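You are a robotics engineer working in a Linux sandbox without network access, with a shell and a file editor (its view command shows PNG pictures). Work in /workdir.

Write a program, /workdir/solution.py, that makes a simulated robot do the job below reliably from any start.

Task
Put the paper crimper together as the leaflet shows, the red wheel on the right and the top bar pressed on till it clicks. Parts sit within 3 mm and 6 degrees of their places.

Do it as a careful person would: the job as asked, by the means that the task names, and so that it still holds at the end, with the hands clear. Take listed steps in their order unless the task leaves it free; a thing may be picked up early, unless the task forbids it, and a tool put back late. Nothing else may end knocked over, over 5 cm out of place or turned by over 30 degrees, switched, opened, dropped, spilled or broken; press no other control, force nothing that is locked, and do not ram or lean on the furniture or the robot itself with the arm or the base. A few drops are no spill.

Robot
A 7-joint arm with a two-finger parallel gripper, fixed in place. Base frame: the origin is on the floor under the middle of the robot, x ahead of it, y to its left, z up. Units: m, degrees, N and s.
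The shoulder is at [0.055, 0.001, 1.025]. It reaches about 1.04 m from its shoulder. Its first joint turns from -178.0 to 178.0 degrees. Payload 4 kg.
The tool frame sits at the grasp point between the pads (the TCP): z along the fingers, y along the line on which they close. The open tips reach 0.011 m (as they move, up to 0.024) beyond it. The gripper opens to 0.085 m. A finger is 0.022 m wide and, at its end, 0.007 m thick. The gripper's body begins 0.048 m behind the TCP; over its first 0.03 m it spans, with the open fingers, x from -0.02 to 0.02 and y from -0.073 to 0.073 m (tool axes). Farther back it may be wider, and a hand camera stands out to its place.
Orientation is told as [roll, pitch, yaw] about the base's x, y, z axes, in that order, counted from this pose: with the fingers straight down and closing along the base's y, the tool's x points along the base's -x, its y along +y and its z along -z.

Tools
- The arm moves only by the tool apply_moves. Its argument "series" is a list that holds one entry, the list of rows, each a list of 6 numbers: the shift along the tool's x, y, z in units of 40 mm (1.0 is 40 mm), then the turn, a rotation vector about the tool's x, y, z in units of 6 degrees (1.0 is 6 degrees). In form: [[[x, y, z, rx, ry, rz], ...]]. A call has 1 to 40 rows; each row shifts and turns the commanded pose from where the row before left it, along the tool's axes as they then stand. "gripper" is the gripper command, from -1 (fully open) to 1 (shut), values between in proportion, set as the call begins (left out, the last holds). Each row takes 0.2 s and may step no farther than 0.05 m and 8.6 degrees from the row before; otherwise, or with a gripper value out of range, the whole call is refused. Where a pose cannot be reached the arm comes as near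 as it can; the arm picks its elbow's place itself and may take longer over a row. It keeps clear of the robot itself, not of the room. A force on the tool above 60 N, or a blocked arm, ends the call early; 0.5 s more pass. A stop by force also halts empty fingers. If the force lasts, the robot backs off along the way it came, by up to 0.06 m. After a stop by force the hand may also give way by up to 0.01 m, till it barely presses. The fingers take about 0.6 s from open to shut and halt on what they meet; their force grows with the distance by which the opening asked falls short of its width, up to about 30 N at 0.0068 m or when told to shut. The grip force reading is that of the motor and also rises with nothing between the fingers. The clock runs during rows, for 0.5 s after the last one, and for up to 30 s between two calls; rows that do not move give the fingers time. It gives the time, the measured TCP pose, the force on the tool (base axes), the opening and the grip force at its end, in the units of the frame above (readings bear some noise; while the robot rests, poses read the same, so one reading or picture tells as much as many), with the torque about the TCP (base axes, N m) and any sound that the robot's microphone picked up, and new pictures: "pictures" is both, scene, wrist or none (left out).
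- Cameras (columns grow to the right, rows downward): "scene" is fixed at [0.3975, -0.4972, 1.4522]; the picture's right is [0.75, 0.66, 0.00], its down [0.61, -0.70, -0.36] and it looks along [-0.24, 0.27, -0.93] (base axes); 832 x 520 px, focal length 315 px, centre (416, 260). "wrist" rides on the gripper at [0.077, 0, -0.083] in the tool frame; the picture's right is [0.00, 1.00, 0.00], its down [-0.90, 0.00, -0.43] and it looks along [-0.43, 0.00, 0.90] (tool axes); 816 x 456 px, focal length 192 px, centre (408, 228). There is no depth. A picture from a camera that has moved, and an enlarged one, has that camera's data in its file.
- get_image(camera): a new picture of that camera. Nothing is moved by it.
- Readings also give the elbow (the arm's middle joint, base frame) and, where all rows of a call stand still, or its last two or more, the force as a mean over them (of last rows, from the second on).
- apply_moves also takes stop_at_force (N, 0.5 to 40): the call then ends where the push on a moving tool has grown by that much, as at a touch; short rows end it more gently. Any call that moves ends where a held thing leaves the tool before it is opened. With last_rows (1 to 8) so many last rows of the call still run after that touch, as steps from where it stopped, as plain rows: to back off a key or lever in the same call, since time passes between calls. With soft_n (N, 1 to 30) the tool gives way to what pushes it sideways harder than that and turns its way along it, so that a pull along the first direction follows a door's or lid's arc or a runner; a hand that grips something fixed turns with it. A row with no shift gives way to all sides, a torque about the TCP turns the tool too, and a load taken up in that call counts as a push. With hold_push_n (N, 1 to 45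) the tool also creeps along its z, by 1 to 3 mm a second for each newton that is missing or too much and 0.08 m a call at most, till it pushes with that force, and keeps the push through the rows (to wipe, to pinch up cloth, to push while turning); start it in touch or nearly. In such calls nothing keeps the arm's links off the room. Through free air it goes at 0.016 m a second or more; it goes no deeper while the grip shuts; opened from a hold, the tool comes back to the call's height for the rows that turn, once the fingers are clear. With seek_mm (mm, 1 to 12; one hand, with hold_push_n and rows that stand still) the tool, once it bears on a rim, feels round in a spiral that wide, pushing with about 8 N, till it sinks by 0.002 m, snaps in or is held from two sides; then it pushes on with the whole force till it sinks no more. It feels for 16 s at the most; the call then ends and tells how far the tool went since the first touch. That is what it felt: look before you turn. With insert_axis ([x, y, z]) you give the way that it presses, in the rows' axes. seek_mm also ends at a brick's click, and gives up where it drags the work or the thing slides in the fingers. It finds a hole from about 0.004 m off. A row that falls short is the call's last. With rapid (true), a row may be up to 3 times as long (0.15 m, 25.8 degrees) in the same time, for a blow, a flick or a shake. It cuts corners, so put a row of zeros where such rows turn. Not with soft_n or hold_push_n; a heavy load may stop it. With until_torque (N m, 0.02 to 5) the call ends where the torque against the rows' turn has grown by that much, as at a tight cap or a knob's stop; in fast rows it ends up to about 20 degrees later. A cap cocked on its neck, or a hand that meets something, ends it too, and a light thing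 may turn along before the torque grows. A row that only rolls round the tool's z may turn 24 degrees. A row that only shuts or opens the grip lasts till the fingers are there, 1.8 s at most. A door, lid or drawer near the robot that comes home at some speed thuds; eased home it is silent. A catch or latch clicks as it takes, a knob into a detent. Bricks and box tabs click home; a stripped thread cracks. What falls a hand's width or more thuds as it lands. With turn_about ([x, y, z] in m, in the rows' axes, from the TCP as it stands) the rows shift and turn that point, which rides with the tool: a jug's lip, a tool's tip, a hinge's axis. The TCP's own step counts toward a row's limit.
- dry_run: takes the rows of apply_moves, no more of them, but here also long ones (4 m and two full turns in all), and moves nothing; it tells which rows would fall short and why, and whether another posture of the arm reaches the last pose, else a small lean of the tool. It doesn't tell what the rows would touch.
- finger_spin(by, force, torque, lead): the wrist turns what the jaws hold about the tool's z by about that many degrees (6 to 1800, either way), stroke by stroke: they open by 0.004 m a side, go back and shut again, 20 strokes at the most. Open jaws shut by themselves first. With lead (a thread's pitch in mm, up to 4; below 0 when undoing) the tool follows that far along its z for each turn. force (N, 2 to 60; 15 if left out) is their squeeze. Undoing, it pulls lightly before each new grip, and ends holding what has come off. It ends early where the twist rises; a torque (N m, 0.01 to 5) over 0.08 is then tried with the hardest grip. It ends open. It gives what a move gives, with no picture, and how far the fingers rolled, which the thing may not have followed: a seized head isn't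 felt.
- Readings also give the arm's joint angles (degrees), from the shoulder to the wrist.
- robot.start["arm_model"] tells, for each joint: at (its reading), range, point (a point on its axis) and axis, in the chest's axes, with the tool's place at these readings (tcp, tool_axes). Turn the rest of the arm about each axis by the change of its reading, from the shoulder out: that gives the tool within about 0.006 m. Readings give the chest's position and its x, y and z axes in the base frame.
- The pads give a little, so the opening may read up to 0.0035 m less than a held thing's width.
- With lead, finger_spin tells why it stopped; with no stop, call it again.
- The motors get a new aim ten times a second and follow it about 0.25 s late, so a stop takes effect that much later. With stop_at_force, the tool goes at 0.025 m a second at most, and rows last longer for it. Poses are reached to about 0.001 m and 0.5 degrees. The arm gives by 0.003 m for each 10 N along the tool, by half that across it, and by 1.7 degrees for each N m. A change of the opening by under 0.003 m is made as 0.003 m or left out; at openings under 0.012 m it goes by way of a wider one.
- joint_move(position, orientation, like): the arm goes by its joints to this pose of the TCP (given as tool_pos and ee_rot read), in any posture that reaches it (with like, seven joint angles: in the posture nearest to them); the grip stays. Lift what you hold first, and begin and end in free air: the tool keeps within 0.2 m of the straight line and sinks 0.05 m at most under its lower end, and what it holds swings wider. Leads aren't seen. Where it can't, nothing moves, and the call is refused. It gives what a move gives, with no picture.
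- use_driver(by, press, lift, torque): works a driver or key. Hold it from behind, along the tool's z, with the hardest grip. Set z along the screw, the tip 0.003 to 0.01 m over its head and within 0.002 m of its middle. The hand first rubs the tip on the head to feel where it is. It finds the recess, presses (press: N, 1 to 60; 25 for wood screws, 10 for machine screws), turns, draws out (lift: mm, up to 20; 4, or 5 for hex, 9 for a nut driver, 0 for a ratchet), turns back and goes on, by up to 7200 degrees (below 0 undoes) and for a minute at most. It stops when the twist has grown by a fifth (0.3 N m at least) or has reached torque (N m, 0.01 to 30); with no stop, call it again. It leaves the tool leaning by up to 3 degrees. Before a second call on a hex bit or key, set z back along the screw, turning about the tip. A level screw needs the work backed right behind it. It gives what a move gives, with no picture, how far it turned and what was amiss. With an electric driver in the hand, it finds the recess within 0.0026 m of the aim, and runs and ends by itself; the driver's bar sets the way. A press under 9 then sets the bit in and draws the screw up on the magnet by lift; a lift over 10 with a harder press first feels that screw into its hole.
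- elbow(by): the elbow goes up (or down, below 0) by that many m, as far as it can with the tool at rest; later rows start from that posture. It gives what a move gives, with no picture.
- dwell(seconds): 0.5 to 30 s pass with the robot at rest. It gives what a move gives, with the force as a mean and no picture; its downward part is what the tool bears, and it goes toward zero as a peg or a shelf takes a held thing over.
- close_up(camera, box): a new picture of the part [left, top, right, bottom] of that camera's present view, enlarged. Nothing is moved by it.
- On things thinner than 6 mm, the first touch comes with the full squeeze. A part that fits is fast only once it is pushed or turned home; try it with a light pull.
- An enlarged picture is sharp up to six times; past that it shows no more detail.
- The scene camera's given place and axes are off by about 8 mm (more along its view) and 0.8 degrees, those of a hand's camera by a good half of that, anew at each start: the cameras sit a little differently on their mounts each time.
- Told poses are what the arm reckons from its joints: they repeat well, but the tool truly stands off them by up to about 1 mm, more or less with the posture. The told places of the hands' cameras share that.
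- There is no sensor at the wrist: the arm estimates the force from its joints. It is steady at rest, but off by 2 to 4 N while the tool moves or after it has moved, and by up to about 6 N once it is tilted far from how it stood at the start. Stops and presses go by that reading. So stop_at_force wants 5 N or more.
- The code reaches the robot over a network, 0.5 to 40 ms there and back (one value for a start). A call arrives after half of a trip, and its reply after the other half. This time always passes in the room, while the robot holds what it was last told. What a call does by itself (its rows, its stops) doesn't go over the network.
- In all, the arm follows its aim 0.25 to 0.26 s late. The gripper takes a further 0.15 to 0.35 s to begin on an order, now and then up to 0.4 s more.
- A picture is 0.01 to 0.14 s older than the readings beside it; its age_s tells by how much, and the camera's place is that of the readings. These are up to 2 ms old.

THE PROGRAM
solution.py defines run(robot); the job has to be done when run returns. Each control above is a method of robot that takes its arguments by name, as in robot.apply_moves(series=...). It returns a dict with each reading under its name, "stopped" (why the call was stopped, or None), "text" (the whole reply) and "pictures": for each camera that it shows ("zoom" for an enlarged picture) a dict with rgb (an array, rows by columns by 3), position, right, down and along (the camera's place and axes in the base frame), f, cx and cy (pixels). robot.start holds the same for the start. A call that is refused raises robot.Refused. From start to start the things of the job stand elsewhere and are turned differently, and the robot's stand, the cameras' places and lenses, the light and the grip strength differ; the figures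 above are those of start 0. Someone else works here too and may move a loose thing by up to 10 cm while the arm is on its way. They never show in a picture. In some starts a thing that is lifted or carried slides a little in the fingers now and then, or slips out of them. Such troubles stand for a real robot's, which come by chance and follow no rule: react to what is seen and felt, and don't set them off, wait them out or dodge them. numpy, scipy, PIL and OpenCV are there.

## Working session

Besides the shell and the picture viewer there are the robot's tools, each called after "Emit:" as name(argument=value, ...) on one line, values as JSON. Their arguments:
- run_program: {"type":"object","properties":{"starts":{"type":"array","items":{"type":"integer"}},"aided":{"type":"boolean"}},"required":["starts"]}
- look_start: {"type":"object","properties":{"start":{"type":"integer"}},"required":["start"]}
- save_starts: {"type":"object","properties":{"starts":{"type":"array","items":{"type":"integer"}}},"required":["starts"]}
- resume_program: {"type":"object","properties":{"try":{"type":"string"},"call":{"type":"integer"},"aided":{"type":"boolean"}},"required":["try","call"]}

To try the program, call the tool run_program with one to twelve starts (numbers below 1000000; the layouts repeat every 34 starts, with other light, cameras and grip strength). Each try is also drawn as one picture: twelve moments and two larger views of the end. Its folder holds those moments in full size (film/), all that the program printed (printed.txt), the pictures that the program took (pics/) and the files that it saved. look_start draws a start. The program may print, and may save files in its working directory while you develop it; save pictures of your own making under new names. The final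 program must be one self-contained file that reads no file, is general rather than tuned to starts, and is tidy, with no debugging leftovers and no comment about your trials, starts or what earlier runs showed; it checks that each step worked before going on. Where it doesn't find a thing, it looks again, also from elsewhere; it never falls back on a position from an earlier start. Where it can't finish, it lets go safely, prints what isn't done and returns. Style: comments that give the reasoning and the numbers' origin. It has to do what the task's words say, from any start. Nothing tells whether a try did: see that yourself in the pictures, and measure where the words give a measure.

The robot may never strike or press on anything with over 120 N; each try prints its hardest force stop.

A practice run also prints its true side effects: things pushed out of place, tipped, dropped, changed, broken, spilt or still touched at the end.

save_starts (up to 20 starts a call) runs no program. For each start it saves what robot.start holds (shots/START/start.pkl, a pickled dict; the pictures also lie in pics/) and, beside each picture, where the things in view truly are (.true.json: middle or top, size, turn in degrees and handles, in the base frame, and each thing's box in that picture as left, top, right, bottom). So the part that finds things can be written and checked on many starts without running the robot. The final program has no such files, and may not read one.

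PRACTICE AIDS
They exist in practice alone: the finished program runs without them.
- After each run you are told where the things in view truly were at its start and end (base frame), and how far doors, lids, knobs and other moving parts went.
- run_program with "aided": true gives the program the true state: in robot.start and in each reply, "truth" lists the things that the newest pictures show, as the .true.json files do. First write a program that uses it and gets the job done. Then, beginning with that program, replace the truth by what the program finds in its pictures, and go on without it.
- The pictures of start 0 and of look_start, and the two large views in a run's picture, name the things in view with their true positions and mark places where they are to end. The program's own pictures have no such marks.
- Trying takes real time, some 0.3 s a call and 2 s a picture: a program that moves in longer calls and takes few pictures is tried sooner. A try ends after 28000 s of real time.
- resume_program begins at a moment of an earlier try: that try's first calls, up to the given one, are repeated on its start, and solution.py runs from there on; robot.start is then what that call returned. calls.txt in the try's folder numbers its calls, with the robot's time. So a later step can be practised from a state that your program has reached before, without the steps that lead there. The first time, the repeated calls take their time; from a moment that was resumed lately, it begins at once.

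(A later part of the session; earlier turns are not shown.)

Emit:
run_program(starts=[0,2,4,5,7,9], aided=true)

```text
start 0: the program ran to its end; ended at 743 s after 315 calls; force stops 0; side effects: none; picture: runs/023_start0/film.png
truly, at the start (base frame, m): red-wheeled roller middle [0.525, -0.308, 0.767], turned 23.0 degrees; plain fluted roller middle [0.583, -0.338, 0.767], turned 5.0 degrees; bearing block middle [0.547, -0.467, 0.752], turned 80.0 degrees; bearing block middle [0.257, -0.597, 0.752], turned -118.0 degrees; feed plate middle [0.325, -0.504, 0.75], turned 77.0 degrees; top bar middle [0.222, -0.664, 0.746], turned -47.0 degrees; door middle [-0.404, -0.334, 0.999], turned to 0.0 degrees (shut 0.0, open 100.0)
truly, at the end (base frame, m): red-wheeled roller middle [0.46, -0.532, 0.774], turned -45.0 degrees; plain fluted roller middle [0.468, -0.524, 0.798], turned 135.0 degrees; bearing block middle [0.508, -0.485, 0.815], turned -135.0 degrees; bearing block middle [0.429, -0.564, 0.815], turned -135.0 degrees; feed plate middle [0.435, -0.49, 0.788], turned -135.0 degrees; top bar middle [0.468, -0.524, 0.834], turned -135.0 degrees; crimper leaflet middle [0.586, -0.617, 0.88], turned -135.0 degrees; roller rest middle [0.557, -0.319, 0.754], turned -127.0 degrees; spindle middle [0.674, -0.142, 0.764], turned -135.0 degrees; spindle rest middle [0.67, -0.146, 0.752], turned -135.0 degrees
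truly, parts that move: door turns from 0 (shut) to 100 (open) degrees: 0 at the start, 0 to 0 on the way, 0 at the end
The crimper is put together, and the top bar has clicked.
DROPbea x2; forced x4; id(beari 1.0) x2; id(beari -0.0) x2; aside(beari) x3; he part was not lifted; slid(beari); DROPfee; id(feed  -1.0); aside(feed ) x3; push; id(feed  1.0); slid(feed ); DROPtop; id(top b 1.0); slid(top b) ['thud', 'thud', 'thud', 'snap']

start 2: the program ran to its end; ended at 464 s after 129 calls; force stops 0; side effects: none; picture: runs/023_start2/film.png
truly, at the start (base frame, m): red-wheeled roller middle [0.333, 0.468, 0.767], turned 98.0 degrees; plain fluted roller middle [0.377, 0.516, 0.767], turned 80.0 degrees; bearing block middle [0.464, 0.187, 0.752], turned -25.0 degrees; bearing block middle [0.402, 0.226, 0.752], turned 1.0 degrees; feed plate middle [0.575, 0.132, 0.75], turned 12.0 degrees; top bar middle [0.649, 0.226, 0.746], turned -39.0 degrees; spindle middle [0.107, 0.568, 0.764], turned -45.0 degrees; roller rest middle [0.352, 0.496, 0.754], turned -52.0 degrees; spindle rest middle [0.111, 0.564, 0.752], turned -45.0 degrees; crimper leaflet middle [0.596, 0.468, 0.88], turned -45.0 degrees; dispenser stand middle [0.108, 0.716, 0.772], turned -45.0 degrees; red end knob middle [-0.006, 0.673, 0.749], turned 45.0 degrees
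truly, at the end (base frame, m): red-wheeled roller middle [0.497, 0.355, 0.774], turned -135.0 degrees; plain fluted roller middle [0.489, 0.362, 0.798], turned -135.0 degrees; bearing block middle [0.449, 0.402, 0.815], turned -45.0 degrees; bearing block middle [0.463, 0.357, 0.757], turned -37.0 degrees; feed plate middle [0.575, 0.132, 0.75], turned 12.0 degrees; top bar middle [0.649, 0.226, 0.746], turned -39.0 degrees; crimper leaflet middle [0.596, 0.468, 0.88], turned -45.0 degrees; roller rest middle [0.351, 0.495, 0.754], turned -52.0 degrees; spindle middle [0.107, 0.568, 0.764], turned -45.0 degrees; spindle rest middle [0.111, 0.564, 0.752], turned -45.0 degrees
Not finished: there is no way to take the bearing block. Not fitted: bearing block, feed plate, top bar.
DROPbea; forced; id(beari 1.0); id(beari 0.0); aside(beari) x3; drag x3; take the bearing block x3; id(beari -0.0) x2; id(beari None) []

start 4: the program ran to its end; ended at 891 s after 316 calls; force stops 0; side effects: none; picture: runs/023_start4/film.png
truly, at the start (base frame, m): red-wheeled roller middle [0.337, 0.434, 0.767], turned 83.0 degrees; plain fluted roller middle [0.391, 0.468, 0.767], turned 65.0 degrees; bearing block middle [0.432, 0.36, 0.752], turned 51.0 degrees; bearing block middle [0.409, 0.313, 0.752], turned 136.0 degrees; feed plate middle [0.572, 0.196, 0.75], turned -38.0 degrees; top bar middle [0.67, 0.237, 0.746], turned -55.0 degrees; spindle middle [0.142, 0.603, 0.764], turned -45.0 degrees; spindle rest middle [0.146, 0.599, 0.752], turned -45.0 degrees
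truly, at the end (base frame, m): red-wheeled roller middle [0.532, 0.39, 0.774], turned 45.0 degrees; plain fluted roller middle [0.525, 0.398, 0.798], turned -135.0 degrees; bearing block middle [0.485, 0.437, 0.815], turned 135.0 degrees; bearing block middle [0.564, 0.357, 0.815], turned -45.0 degrees; feed plate middle [0.491, 0.364, 0.788], turned -45.0 degrees; top bar middle [0.525, 0.397, 0.834], turned -45.0 degrees; roller rest middle [0.363, 0.457, 0.754], turned -66.0 degrees; crimper leaflet middle [0.701, 0.426, 0.88], turned -48.0 degrees; spindle middle [0.142, 0.603, 0.764], turned -45.0 degrees; spindle rest middle [0.146, 0.599, 0.752], turned -45.0 degrees
The crimper is put together, and the top bar has clicked.
DROPbea x2; forced x4; id(beari -1.0) x2; id(beari 1.0) x3; aside(beari) x4; rough x2; the part is gone; id(beari 0.8); DROPfee; id(feed  1.0); DROPtop; id(top b None); id(top b 1.0); feel ['thud', 'snap']

start 5: the program ran to its end; ended at 504 s after 160 calls; force stops 0; side effects: none; picture: runs/023_start5/film.png
truly, at the start (base frame, m): red-wheeled roller middle [0.44, 0.463, 0.767], turned 97.0 degrees; plain fluted roller middle [0.484, 0.51, 0.767], turned 79.0 degrees; bearing block middle [0.581, 0.458, 0.752], turned -10.0 degrees; bearing block middle [0.706, 0.231, 0.752], turned -78.0 degrees; feed plate middle [0.629, 0.262, 0.75], turned -43.0 degrees; top bar middle [0.769, 0.154, 0.746], turned -55.0 degrees; door middle [0.475, -0.475, 0.999], turned to 0.0 degrees (shut 0.0, open 100.0)
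truly, at the end (base frame, m): red-wheeled roller middle [0.674, 0.39, 0.774], turned 45.0 degrees; plain fluted roller middle [0.667, 0.397, 0.798], turned -135.0 degrees; bearing block middle [0.649, 0.381, 0.758], turned -9.0 degrees; bearing block middle [0.626, 0.437, 0.815], turned -45.0 degrees; feed plate middle [0.629, 0.262, 0.75], turned -43.0 degrees; top bar middle [0.769, 0.154, 0.746], turned -55.0 degrees; crimper leaflet middle [0.765, 0.493, 0.88], turned -47.0 degrees; roller rest middle [0.46, 0.491, 0.754], turned -52.0 degrees
truly, parts that move: door turns from 0 (shut) to 100 (open) degrees: 0 at the start, 0 to 0 on the way, 0 at the end
Not finished: there is no way to take the bearing block. Not fitted: bearing block, feed plate, top bar.
slid(plain); DROPbea x2; forced x2; id(beari 1.0) x2; aside(beari) x4; id(beari -0.0) x3; drag x3; take the bearing block x3 ['thud']

start 7: the program ran to its end; ended at 1095 s after 386 calls; force stops 0; side effects: none; picture: runs/023_start7/film.png
truly, at the start (base frame, m): red-wheeled roller middle [0.439, 0.472, 0.767], turned 131.0 degrees; plain fluted roller middle [0.449, 0.536, 0.767], turned 113.0 degrees; bearing block middle [0.336, 0.433, 0.752], turned -19.0 degrees; bearing block middle [0.598, 0.259, 0.752], turned 2.0 degrees; feed plate middle [0.704, 0.106, 0.75], turned -11.0 degrees; top bar middle [0.732, 0.23, 0.746], turned 146.0 degrees; spindle middle [0.248, 0.568, 0.764], turned -45.0 degrees; spindle rest middle [0.253, 0.564, 0.752], turned -45.0 degrees
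truly, at the end (base frame, m): red-wheeled roller middle [0.638, 0.355, 0.774], turned 45.0 degrees; plain fluted roller middle [0.631, 0.362, 0.798], turned 45.0 degrees; bearing block middle [0.591, 0.401, 0.815], turned -45.0 degrees; bearing block middle [0.67, 0.323, 0.815], turned 135.0 degrees; feed plate middle [0.597, 0.328, 0.788], turned -45.0 degrees; top bar middle [0.631, 0.362, 0.834], turned -45.0 degrees; crimper leaflet middle [0.742, 0.471, 0.88], turned -45.0 degrees; roller rest middle [0.439, 0.506, 0.754], turned -19.0 degrees; spindle middle [0.248, 0.568, 0.764], turned -45.0 degrees
The crimper is put together, and the top bar has clicked.
DROPbea x2; forced x4; id(beari 1.0) x3; id(beari -0.0); aside(beari) x6; rough x2; id(beari 0.0) x2; stopped on the way; DROPfee; id(feed  1.0) x2; DROPtop; id(top b -1.0); aside(top b) x2; push; id(top b 1.0) ['thud', 'snap']

start 9: the program ran to its end; ended at 777 s after 335 calls; force stops 0; side effects: crimper bar was dropped, not set down; picture: runs/023_start9/film.png
truly, at the start (base frame, m): red-wheeled roller middle [0.425, 0.497, 0.767], turned 132.0 degrees; plain fluted roller middle [0.434, 0.561, 0.767], turned 114.0 degrees; bearing block middle [0.519, 0.378, 0.752], turned -69.0 degrees; bearing block middle [0.519, 0.448, 0.752], turned 131.0 degrees; feed plate middle [0.731, 0.198, 0.75], turned -6.0 degrees; top bar middle [0.637, 0.309, 0.746], turned 43.0 degrees; spindle middle [0.248, 0.639, 0.764], turned -45.0 degrees
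truly, at the end (base frame, m): red-wheeled roller middle [0.638, 0.426, 0.774], turned 45.0 degrees; plain fluted roller middle [0.631, 0.433, 0.798], turned 45.0 degrees; bearing block middle [0.591, 0.472, 0.815], turned -45.0 degrees; bearing block middle [0.67, 0.393, 0.815], turned -45.0 degrees; feed plate middle [0.597, 0.399, 0.788], turned -45.0 degrees; top bar middle [0.631, 0.433, 0.834], turned 135.0 degrees; crimper leaflet middle [0.74, 0.526, 0.88], turned -47.0 degrees; roller rest middle [0.425, 0.53, 0.754], turned -17.0 degrees; spindle middle [0.248, 0.639, 0.764], turned -45.0 degrees
The crimper is put together, and the top bar has clicked.
aside(top b) x6; me down round the part; DROPbea x2; forced x4; id(beari 1.0) x2; id(beari -0.0); aside(beari) x2; DROPfee; id(feed  1.0); DROPtop; id(top b -1.0) x2; push x2; the part is gone; id(top b 1.0) ['thud', 'thud', 'snap']
```

```bash
cd /workdir && cat reg.txt | tail -30 && wc -l src/*.py && cat mk.sh && ls
```

```text
018_start17 same
018_start18 [('roller rest', ['[-189.5 -93.3 0.0|-0.0 0.0 -164.9]'], ['[-188.5 -96.6 -0.2|0.0 0.0 12.4]'])]
018_start19 same
018_start20 same
018_start21 [('red-wheeled roller', ['[-237.7 -123.7 26.9|-0.0 0.0 -16.2]'], ['[-240.1 -129.4 26.8|-0.0 0.0 -11.9]'])]
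018_start28 same
018_start9 same
019_start12 same
019_start20 same
019_start24 [('top bar', [], ['[268.1 -43.1 0.2|-0.0 -0.0 149.4]'])]
019_start26 same
019_start27 same
019_start29 same
019_start30 same
019_start31 same
019_start32 same
019_start33 [('top bar', [], ['[140.6 3.2 0.2|0.0 -0.0 172.8]'])]
019_start7 same
021_start34 same
021_start35 same
021_start36 same
021_start37 same
021_start38 same
021_start39 same
021_start40 same
021_start41 same
021_start42 same
021_start43 same
021_start44 same
021_start45 same
   210 src/10_geom.py
   197 src/20_models.py
   155 src/30_fit.py
   289 src/40_find.py
   193 src/50_arm.py
   231 src/60_bench.py
   328 src/70_plan.py
   527 src/80_job.py
    44 src/x_collect.py
    95 src/x_debug.py
    17 src/y_drop.py
  2286 total
cd /workdir; cat src/[1-8]*.py src/x_debug.py > solution.py; python -m py_compile solution.py; wc -l solution.py
__pycache__
ba0.py
body.py
cal.pkl
dev.py
dimfit.py
ed.py
lay
lg.sh
lib0.py
mc_a.txt
mc_b.txt
meas0.py
meas1.py
meas2.py
meas3.py
meas4.py
mk.sh
mkd.sh
mont.py
nones.txt
ov.py
pics
reg.txt
runs
shots
solution.py
src
src_v21
start0
t1.py
t10.py
t11.py
t12.py
t13.py
t14.py
t15.py
t16.py
t17.py
t18.py
t19.py
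t2.py
t20.py
t21.py
t22.py
t23.py
t24.py
t25.py
t3.py
t4.py
t5.py
t6.py
t7.py
t8.py
t9.py
tile.py
v
x0.pkl
x1.pkl
x2.pkl
```

```bash
cd /workdir && cat src/10_geom.py src/20_models.py
```

```text
import collections
import contextlib
import functools
import itertools
import re

import cv2
import numpy as np
from scipy import ndimage
from scipy.optimize import least_squares
from scipy.spatial import ConvexHull, cKDTree
from scipy.spatial.transform import Rotation

MM = 0.001
UP = np.array([0.0, 0.0, 1.0])


# ---------------------------------------------------------------------------
# Poses are 4 x 4 matrices, in metres; angles are degrees unless they are fitted.
# ---------------------------------------------------------------------------

def rot(axis, degrees):
    return Rotation.from_euler(axis, degrees, degrees=True).as_matrix()


def pose(p=(0, 0, 0), R=None):
    T = np.eye(4)
    T[:3, 3] = p
    if R is not None:
        T[:3, :3] = R
    return T


def inv(T):
    return pose(-T[:3, :3].T @ T[:3, 3], T[:3, :3].T)


def apply(T, points):
    return np.asarray(points, float) @ T[:3, :3].T + T[:3, 3]


def shifted(T, by):
    return pose(by) @ T


def raised(T, by):
    return shifted(T, by * UP)


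def nudged(T, step):
    """T shifted by step[:3] and turned by the rotation vector step[3:], both in its own axes."""
    return T @ pose(step[:3], Rotation.from_rotvec(step[3:]).as_matrix())


def difference(A, B):
    """The step that nudges A to B."""
    D = inv(A) @ B
    return np.r_[D[:3, 3], Rotation.from_matrix(D[:3, :3]).as_rotvec()]


def angle_between(A, B):
    return np.degrees(np.linalg.norm(difference(A, B)[3:]))


def distance(A, B):
    return np.linalg.norm(A[:3, 3] - B[:3, 3])


def unit(v):
    return v / np.maximum(np.linalg.norm(v, axis=-1, keepdims=True), 1e-12)


def heading(v):
    return np.degrees(np.arctan2(v[1], v[0]))


def wrap(degrees):
    return (degrees + 180.0) % 360.0 - 180.0


# ---------------------------------------------------------------------------
# Shapes: unions of convex pieces, given in millimetres.
# ---------------------------------------------------------------------------

def box(x, y, z):
    return np.array(list(itertools.product(x, y, z)), float)


def stack(*levels):
    """A convex piece through level rectangles (x range, y range, z)."""
    return np.vstack([box(x, y, [z]) for x, y, z in levels])


def round_piece(axis, at, *profile, sides=24):
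    """A convex piece turned about an axis (0, 1 or 2) through `at`; profile: (place along it, radius)."""
    a = np.arange(sides) * 2 * np.pi / sides
    rings = [np.c_[np.full(sides, s), r * np.cos(a), r * np.sin(a)] for s, r in profile]
    return np.roll(np.vstack(rings), axis, axis=1) + at


class Shape:
    """Holds the faces of the pieces (for hiding and clearance) and points on their edges (for fitting)."""

    def __init__(self, pieces, holes=(), lines=(), spacing=1.5):
        self.pieces = [np.asarray(p, float) * MM for p in pieces]
        self.corners = np.vstack(self.pieces)
        self.planes, edges = [], []
        for piece in self.pieces:
            hull = ConvexHull(piece)
            self.planes.append(np.unique(hull.equations.round(7), axis=0))
            for i, k in itertools.product(range(len(hull.simplices)), range(3)):
                j = hull.neighbors[i, k]
                n1, n2 = hull.equations[i, :3], hull.equations[j, :3]
                if j > i and n1 @ n2 < 0.9999:
                    edges.append((*piece[np.delete(hull.simplices[i], k)], n1, n2))
        self.spheres = [(p.mean(0), np.linalg.norm(p - p.mean(0), axis=1).max()) for p in self.pieces]
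        P, T, N1, N2 = self._sample(edges, spacing * MM)
        # Where another piece carries a face on, or covers the edge, nothing shows.
        e = 0.15 * MM
        out = unit(N1 + N2)
        over1 = unit(N2 - N1 * np.sum(N1 * N2, 1, keepdims=True))
        over2 = unit(N1 - N2 * np.sum(N1 * N2, 1, keepdims=True))
        seam = ((self.depth(P + 2 * e * over1 - e * N1) < 0) & (self.depth(P + 2 * e * over1 + e * N1) > 0)
                | (self.depth(P + 2 * e * over2 - e * N2) < 0) & (self.depth(P + 2 * e * over2 + e * N2) > 0))
        buried = ((self.depth(P + e * out) < 0) & (self.depth(P + e * (N1 - 0.3 * N2)) < 0)
                  & (self.depth(P + e * (N2 - 0.3 * N1)) < 0))
        # A bend of under 20 degrees is a facet of something round: it shows only as an outline.
        sharp = np.sum(N1 * N2, 1) < np.cos(np.radians(20))
        keep = ~(seam & sharp) & ~buried
        P, T, N1, N2, self.sharp = P[keep], T[keep], N1[keep], N2[keep], sharp[keep]
        # Rims of holes and printed lines lie in a face.
        drawn = [(np.array(a) * MM, np.array(b) * MM, np.array(n, float), np.array(n, float)) for a, b, n in lines]
        for centre, radius, side in holes:
            ring = round_piece(2, centre, (0, radius), sides=32) * MM
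            drawn += [(a, b, side * UP, side * UP) for a, b in zip(ring, np.roll(ring, 1, axis=0))]
        if drawn:
            more = self._sample(drawn, spacing * MM)
            P, T, N1, N2 = (np.vstack(pair) for pair in zip((P, T, N1, N2), more))
            self.sharp = np.r_[self.sharp, np.ones(len(more[0]), bool)]
        self.P, self.T, self.N1, self.N2 = P, T, N1, N2

    @staticmethod
    def _sample(edges, spacing):
        out = []
        for a, b, n1, n2 in edges:
            count = max(1, int(round(np.linalg.norm(b - a) / spacing)))
            s = (np.arange(count)[:, None] + 0.5) / count
            out.append(np.c_[a + s * (b - a), np.tile(np.r_[unit(b - a), n1, n2], (count, 1))])
        return np.split(np.vstack(out), 4, axis=1)

    def depth(self, points):
        """About how far the points lie outside the shape (below 0: inside)."""
        return np.min([(points @ pl[:, :3].T + pl[:, 3]).max(1) for pl in self.planes], axis=0)

    def skin(self):
        """Points all over the faces, 4 mm apart at most: closer than the pins are thick."""
        points = []
        for piece in self.pieces:
            for a, b, c in piece[ConvexHull(piece).simplices]:
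                n = int(np.ceil(max(np.linalg.norm(e) for e in (a - b, b - c, c - a)) / (2 * MM)))
                i, j = np.triu_indices(n + 1)
                points.append(a + np.outer(i, b - a) / n + np.outer(j - i, c - a) / n)
        points = np.vstack(points)
        _, first = np.unique(np.floor(points / (3.5 * MM)), axis=0, return_index=True)
        return np.vstack([self.corners, points[first]])

    def clearance(self, points, enough):
        """The least distance of the points from the shape, or `enough` if none is nearer."""
        least = enough
        points = points[np.all((points > self.corners.min(0) - enough) & (points < self.corners.max(0) + enough), 1)]
        for piece, planes in zip(self.pieces, self.planes):
            near = points[np.all((points > piece.min(0) - enough) & (points < piece.max(0) + enough), 1)]
            if len(near):
                least = min(least, (near @ planes[:, :3].T + planes[:, 3]).max(1).min())
        return least

    def apart(self, other, T):
        """At least how far this one-piece shape is from another that lies at T in its axes."""
        outside = apply(T, other.corners) @ self.planes[0][:, :3].T + self.planes[0][:, 3]
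        starts = np.cumsum([0] + [len(piece) for piece in other.pieces[:-1]])
        return np.minimum.reduceat(outside, starts).max(1).min()

    def hides(self, points, eye):
        """Which of the lines from the points to the eye pass through the shape."""
        hidden = np.zeros(len(points), bool)
        rays = unit(points - eye)
        for planes, (centre, radius) in zip(self.planes, self.spheres):
            near = np.flatnonzero(~hidden & (np.linalg.norm(np.cross(rays, centre - eye), axis=1) < radius))
            start = points[near] @ planes[:, :3].T + planes[:, 3] + 0.03 * MM
            rate = planes[:, :3] @ eye + planes[:, 3] + 0.03 * MM - start
            t = -start / np.where(np.abs(rate) < 1e-12, 1e-12, rate)
            enter = np.where(rate < 0, t, 0).max(1)
            leave = np.where(rate >= 0, t, 1).min(1)
            hidden[near] = np.maximum(enter, 0) < np.minimum(leave, 1)
        return hidden

    def facing(self, eye):
        """Indices of the edge points that show from the eye (in the shape's axes)."""
        to_eye = unit(eye - self.P)
        f1, f2 = np.sum(self.N1 * to_eye, 1), np.sum(self.N2 * to_eye, 1)
        shows = np.where(self.sharp, (f1 > 0) | (f2 > 0), f1 * f2 < 0)
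        # An edge seen end on has no direction in the picture.
        index = np.flatnonzero(shows & (np.abs(np.sum(self.T * to_eye, 1)) < 0.97))
        return index[~self.hides(self.P[index] + 0.2 * MM * to_eye[index], eye)]

    def is_crease(self, index, eye):
        """Which of these edge points have both their faces turned to the eye."""
        N1, N2, to_eye = self.N1[index], self.N2[index], eye - self.P[index]
        return (np.sum(N1 * to_eye, 1) > 0) & (np.sum(N2 * to_eye, 1) > 0) & (np.sum(N1 * N2, 1) < 0.99)


# ---------------------------------------------------------------------------
# The kit, measured in enlarged pictures (mm).  The frame's axes: x to the right
# and y to the back as the leaflet draws it, z up from the table, the origin
# midway between the slots.  Every part has the same axes when it is in place.
# ---------------------------------------------------------------------------

SIDES = (-1, 1)
SLOT_X = 56.0           # middle of an upright
SLOT_FLOOR = 29.2
UPRIGHT_TOP = 88.5
PIN_TOP = 101.5         # the two pins for the bar
POST_Y = -48.0          # the two posts for the feed plate
POST_TOP = 38.0
POST_PIN_TOP = 45.6


def frame_shape():
    pieces = [box((-65.6, 65.6), (-77.6, 39.6), (0, 8))]
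    for s in SIDES:
        x = s * np.array([50.0, 62.0])
        pieces.append(box(x, (-5.4, 5.4), (8, SLOT_FLOOR)))
        for t in SIDES:
            # The prongs' 2 mm chamfers lead the axles and the blocks in.
            y = t * np.array([5.4, 24.0])
            pieces.append(stack((x, y, 8), (x, y, UPRIGHT_TOP - 2), (x + (2 * s, -2 * s), y + (2 * t, 0), UPRIGHT_TOP)))
        pieces += [round_piece(2, (s * SLOT_X, -s * 15.5, 0), (UPRIGHT_TOP, 3), (PIN_TOP - 1.2, 3), (PIN_TOP, 1.8)),
                   round_piece(2, (s * 22, POST_Y, 0), (8, 7), (POST_TOP, 7)),
                   round_piece(2, (s * 22, POST_Y, 0), (POST_TOP, 3), (POST_PIN_TOP - 1.2, 3), (POST_PIN_TOP, 1.8))]
        pieces += [round_piece(2, (s * 52, y, 0), (8, 4), (10, 4)) for y in (-67, 32)]
    return Shape(pieces)


def roller_shape(wheel):
    """The origin is the middle of the barrel, whose flutes stand a little proud of the 24 mm that the pads feel."""
    at = np.zeros(3)
    pieces = [round_piece(0, at, (-45, 12.7), (45, 12.7)),
              round_piece(0, at, (-49.2, 5.3), (-47.1, 7.3), (-45, 8.2), (45, 8.2), (47.1, 7.3), (49.2, 5.3)),
              round_piece(0, at, (-62.5, 5), (70.5 if wheel else 62.5, 5))]
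    if wheel:
        pieces.append(round_piece(0, at, (70.5, 21.8), (83.5, 21.8)))
    return Shape(pieces)


def block_shape():
    """A web that runs in the slot and two flanges that straddle the upright; the origin is under the web."""
    x = (-6.3, 6.3)
    pieces = [stack((x, (-3.7, 3.7), 0), (x, (-5, 5), 1.3), (x, (-5, 5), 24.9))]
    for s in SIDES:
        flange = s * np.array([6.3, 9.4])
        pieces.append(stack((flange + (1.5 * s, 0), (-10, 10), 4.1), (flange, (-10, 10), 5.9), (flange, (-10, 10), 24.9)))
    return Shape(pieces, spacing=0.7)


def plate_shape():
    holes = [((s * 22, 0, z), 3.5, side) for s in SIDES for z, side in ((8, 1), (0, -1))]
    return Shape([box((-46, 46), (-25, 25), (0, 8)), box((-46, -37.5), (-24.9, 24.9), (8, 21))], holes)


def bar_shape():
    holes = [((s * SLOT_X, -s * 15.5, z), 3.5, side) for s in SIDES for z, side in ((12, 1), (0, -1))]
    return Shape([box((-68, 68), (-22, 22), (0, 12))], holes)


REST_AXLE_Z = 27.0      # height of a roller's axis in the wooden rest
REST_AXLE_Y = 32.0


def rest_shape():
    pieces = [box((-59, 59), (-46, 46), (0, 4))]
    for s in SIDES:
        x = (s * 51, s * 59)
        pieces.append(box(x, (-46, 46), (4, 21.5)))
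        for t, u in itertools.product(SIDES, SIDES):
            wide, narrow = t * REST_AXLE_Y + u * np.array([[5.5, 12], [8, 12]])
            pieces.append(stack((x, wide, 21.5), (x, wide, 25), (x, narrow, 28)))
    return Shape(pieces)


class Kind:
    """A kind of loose thing.

    colours:  the colour maps that cover it; the first one shows its `mark` (a point, and a width in mm).
    stances:  how it can lie, as poses over the table's top; the usual one first.
    pinches:  (cost, closing axis, middle between the pads, width, how far the tips go past that middle), in mm.
    twofold:  whether half a turn about its z leaves it the same.
    rolls:    whether any turn about its x does.
    """

    def __init__(self, name, shape, colours, mark, stances, pinches=(), twofold=False, rolls=False, count=1):
        self.name, self.shape, self.colours, self.pinches = name, shape, colours, pinches
        self.mark, self.mark_width = np.array(mark[0]) * MM, mark[1] * MM
        self.twofold, self.rolls, self.count = twofold, rolls, count
        self.stances = [T if T.shape == (4, 4) else pose(-UP * (shape.corners @ T[2]).min(), T) for T in stances]

    def tilts(self):
        """Every way that it can lean, about 25 degrees apart; a roller can only raise an end."""
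        if self.rolls:
            return [rot("y", a) for a in range(-60, 61, 10)]
        return [rot("x", tilt) @ rot("z", a) for tilt in np.arange(0, 181, 22.5) for a in np.linspace(
            0, 180 if self.twofold else 360, max(1, round((8 if self.twofold else 16) * np.sin(np.radians(tilt)))), endpoint=False)]


LEVEL, IN_REST = np.eye(3), pose((0, 0, REST_AXLE_Z * MM))
ACROSS_BARREL = [(0.6 * abs(x), 1, (x, 0, 0), 24, 10) for x in (0, -15, 15, -28, 28)]

# On the table the wheel, 10 mm higher than the barrel and 120 mm from its far end, tilts its roller by 4.7 degrees.
RED_ROLLER = Kind("red-wheeled roller", roller_shape(True), ("red", "steel"), ((77, 0, 0), 12),
                  [IN_REST, rot("y", -4.7)], ACROSS_BARREL, rolls=True)
PLAIN_ROLLER = Kind("plain roller", roller_shape(False), ("steel",), ((0, 0, 0), 22),
                    [IN_REST, LEVEL], ACROSS_BARREL, twofold=True, rolls=True)
REST = Kind("roller rest", rest_shape(), ("wood",), ((0, 0, 4), 40), [LEVEL], twofold=True)
# Upside down the plate lies on its fence, 13 mm high and 83 mm from the far end: 9 degrees.
PLATE = Kind("feed plate", plate_shape(), ("wood",), ((0, 0, 8), 45),
             [LEVEL, rot("y", 9) @ rot("x", 180), rot("x", 90), rot("x", -90), rot("y", -90)],
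             [(0, 0, (-41.75, 0, 14.5), 8.5, 4.5), (8, 1, (-10, 0, 4), 50, 2), (16, 1, (20, 0, 4), 50, 2), (24, 2, (0, 0, 4), 8, 0)])
BLOCK = Kind("bearing block", block_shape(), ("brass", "glare"), ((0, 0, 12), 16),
             [LEVEL, rot("x", 180), rot("x", 90), rot("y", 90)],
             [(4 * abs(y), 0, (0, y, 14.4), 18.7, 2 - abs(y) / 3) for y in (0, -6, 6)]
             + [(8, 1, (0, 0, 14.4), 20, 2), (30, 1, (0, 0, 18), 20, 1), (16, 2, (0, 0, 12.4), 24.9, 5)], twofold=True, count=2)
BAR = Kind("top bar", bar_shape(), ("narrow black", "black"), ((0, 0, 12), 40),
           [LEVEL, rot("x", 180), rot("x", 90), rot("y", 90)],
           [(0.6 * abs(x), 1, (x, 0, 6), 44, 4) for x in (0, -20, 20, -45, 45)] + [(10, 2, (0, 0, 6), 12, 0)], twofold=True)
# Things are sought in this order, and each is masked out before the next: the later ones look like the earlier.
KINDS = (RED_ROLLER, PLAIN_ROLLER, REST, PLATE, BLOCK, BAR)

Step = collections.namedtuple("Step", "kind seat hover leans")


def step(kind, seat, hover, leans=(0,)):
    """`hover` is the height at which the part clears what it goes onto by 8 mm.

    `leans` are turns about its x that the fit allows: they let the arm reach a far frame.
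    """
    return Step(kind, pose(np.array(seat) * MM), (hover - seat[2]) * MM, leans)


# The leaflet's steps. The axles (radius 5) lie on the slots' floors, the upper roller on the lower one,
# the blocks on the upper axle.
STEPS = (step(RED_ROLLER, (0, 0, SLOT_FLOOR + 5), UPRIGHT_TOP + 13, range(-36, 37, 6)),
         step(PLAIN_ROLLER, (0, 0, SLOT_FLOOR + 29), UPRIGHT_TOP + 13, range(-36, 37, 6)),
         step(BLOCK, (-SLOT_X, 0, SLOT_FLOOR + 34), UPRIGHT_TOP + 8),
         step(BLOCK, (SLOT_X, 0, SLOT_FLOOR + 34), UPRIGHT_TOP + 8),
         step(PLATE, (0, POST_Y, POST_TOP), POST_PIN_TOP + 8),
         step(BAR, (0, 0, UPRIGHT_TOP), PIN_TOP + 8, (0, 2.5, -2.5)))

FRAME = frame_shape()
# The leaflets stand in a row behind the work and lean back by 22 degrees; the origin is the right end of their foot.
LEAFLETS = Shape([stack(((-1500, 0), (0, 300), -10), ((-1500, 0), (0, 300), 0), ((-1500, 0), (121, 300), 300))], spacing=500)


# ---------------------------------------------------------------------------
# The hand, in tool axes (mm): the task's figures, the rest measured in side views.
# ---------------------------------------------------------------------------

FULL_GAP = 0.085


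def tip_reach(gap):
    """How far the tips stand beyond the TCP (m): 11 mm when open, then they swing out on links of 57.5 mm."""
    return 0.011 + np.sqrt(0.0575 ** 2 - (0.037 - (FULL_GAP - gap) / 2) ** 2) - 0.044


def link(half_width, side, radius, *joints):
    a = np.arange(8) * np.pi / 4
    ring = radius * np.c_[np.cos(a), np.sin(a)]
    return np.array([(x, side * y, z) for x in (-half_width, half_width) for j in joints for y, z in ring + j])


@functools.lru_cache(maxsize=None)
def hand_shape(gap_mm, whole):
    g, tip = gap_mm / 2, tip_reach(gap_mm * MM) / MM
    crank = 0.8 * (1 - gap_mm * MM / FULL_GAP)
    crank_end = (30.6 + 31.5 * np.cos(crank) + 4.1 * np.sin(crank), -83.5 + 31.5 * np.sin(crank) - 4.1 * np.cos(crank))
    knuckle, heel = (g + 7.7, tip - 44.5), (g + 25.7, tip - 51)
    pieces = []
    for s in SIDES:
        pieces += [box((-11, 11), (s * g, s * (g + 7)), (tip - 37.5, tip)),
                   box((-7.5, 7.5), (s * (g + 7), s * (g + 14)), (tip - 37.5, tip - 5))]
    for s in SIDES:
        pieces += [link(19.5, s, 6.5, (13.2, -77.5), knuckle), link(13.5, s, 7.5, knuckle, heel),
                   link(13.5, s, 7.5, heel, crank_end), link(7, s, 7.5, crank_end, (30.6, -83.5))]
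    pieces.append(stack(((-15, 15), (-42, 42), -98), ((-15, 15), (-42, 42), -78), ((-15, 15), (-25, 25), -56),
                        ((-8, 8), (-18, 18), -48)))
    if whole:
        pieces += [round_piece(2, (0, 0, 0), (-98, 41), (-140, 42), (-200, 47), (-350, 47), sides=12),
                   box((-58, -35), (-19, 19), (-119, -81)),
                   stack(((38, 88), (-50, 50), -172), ((38, 88), (-50, 50), -136)),
                   box((38, 80), (-7, 7), (-128, -102)),
                   box((-15, 15), (-15, 15), (-15, 15)) @ rot("y", -25).T + (84, 0, -99)]
    return Shape(pieces, spacing=50)


def hand(gap, whole=True):
    """The whole hand with its wrist and camera, or only what lies before the camera's lens."""
    return hand_shape(int(round(np.clip(gap, 0, FULL_GAP) / MM)), whole)
```

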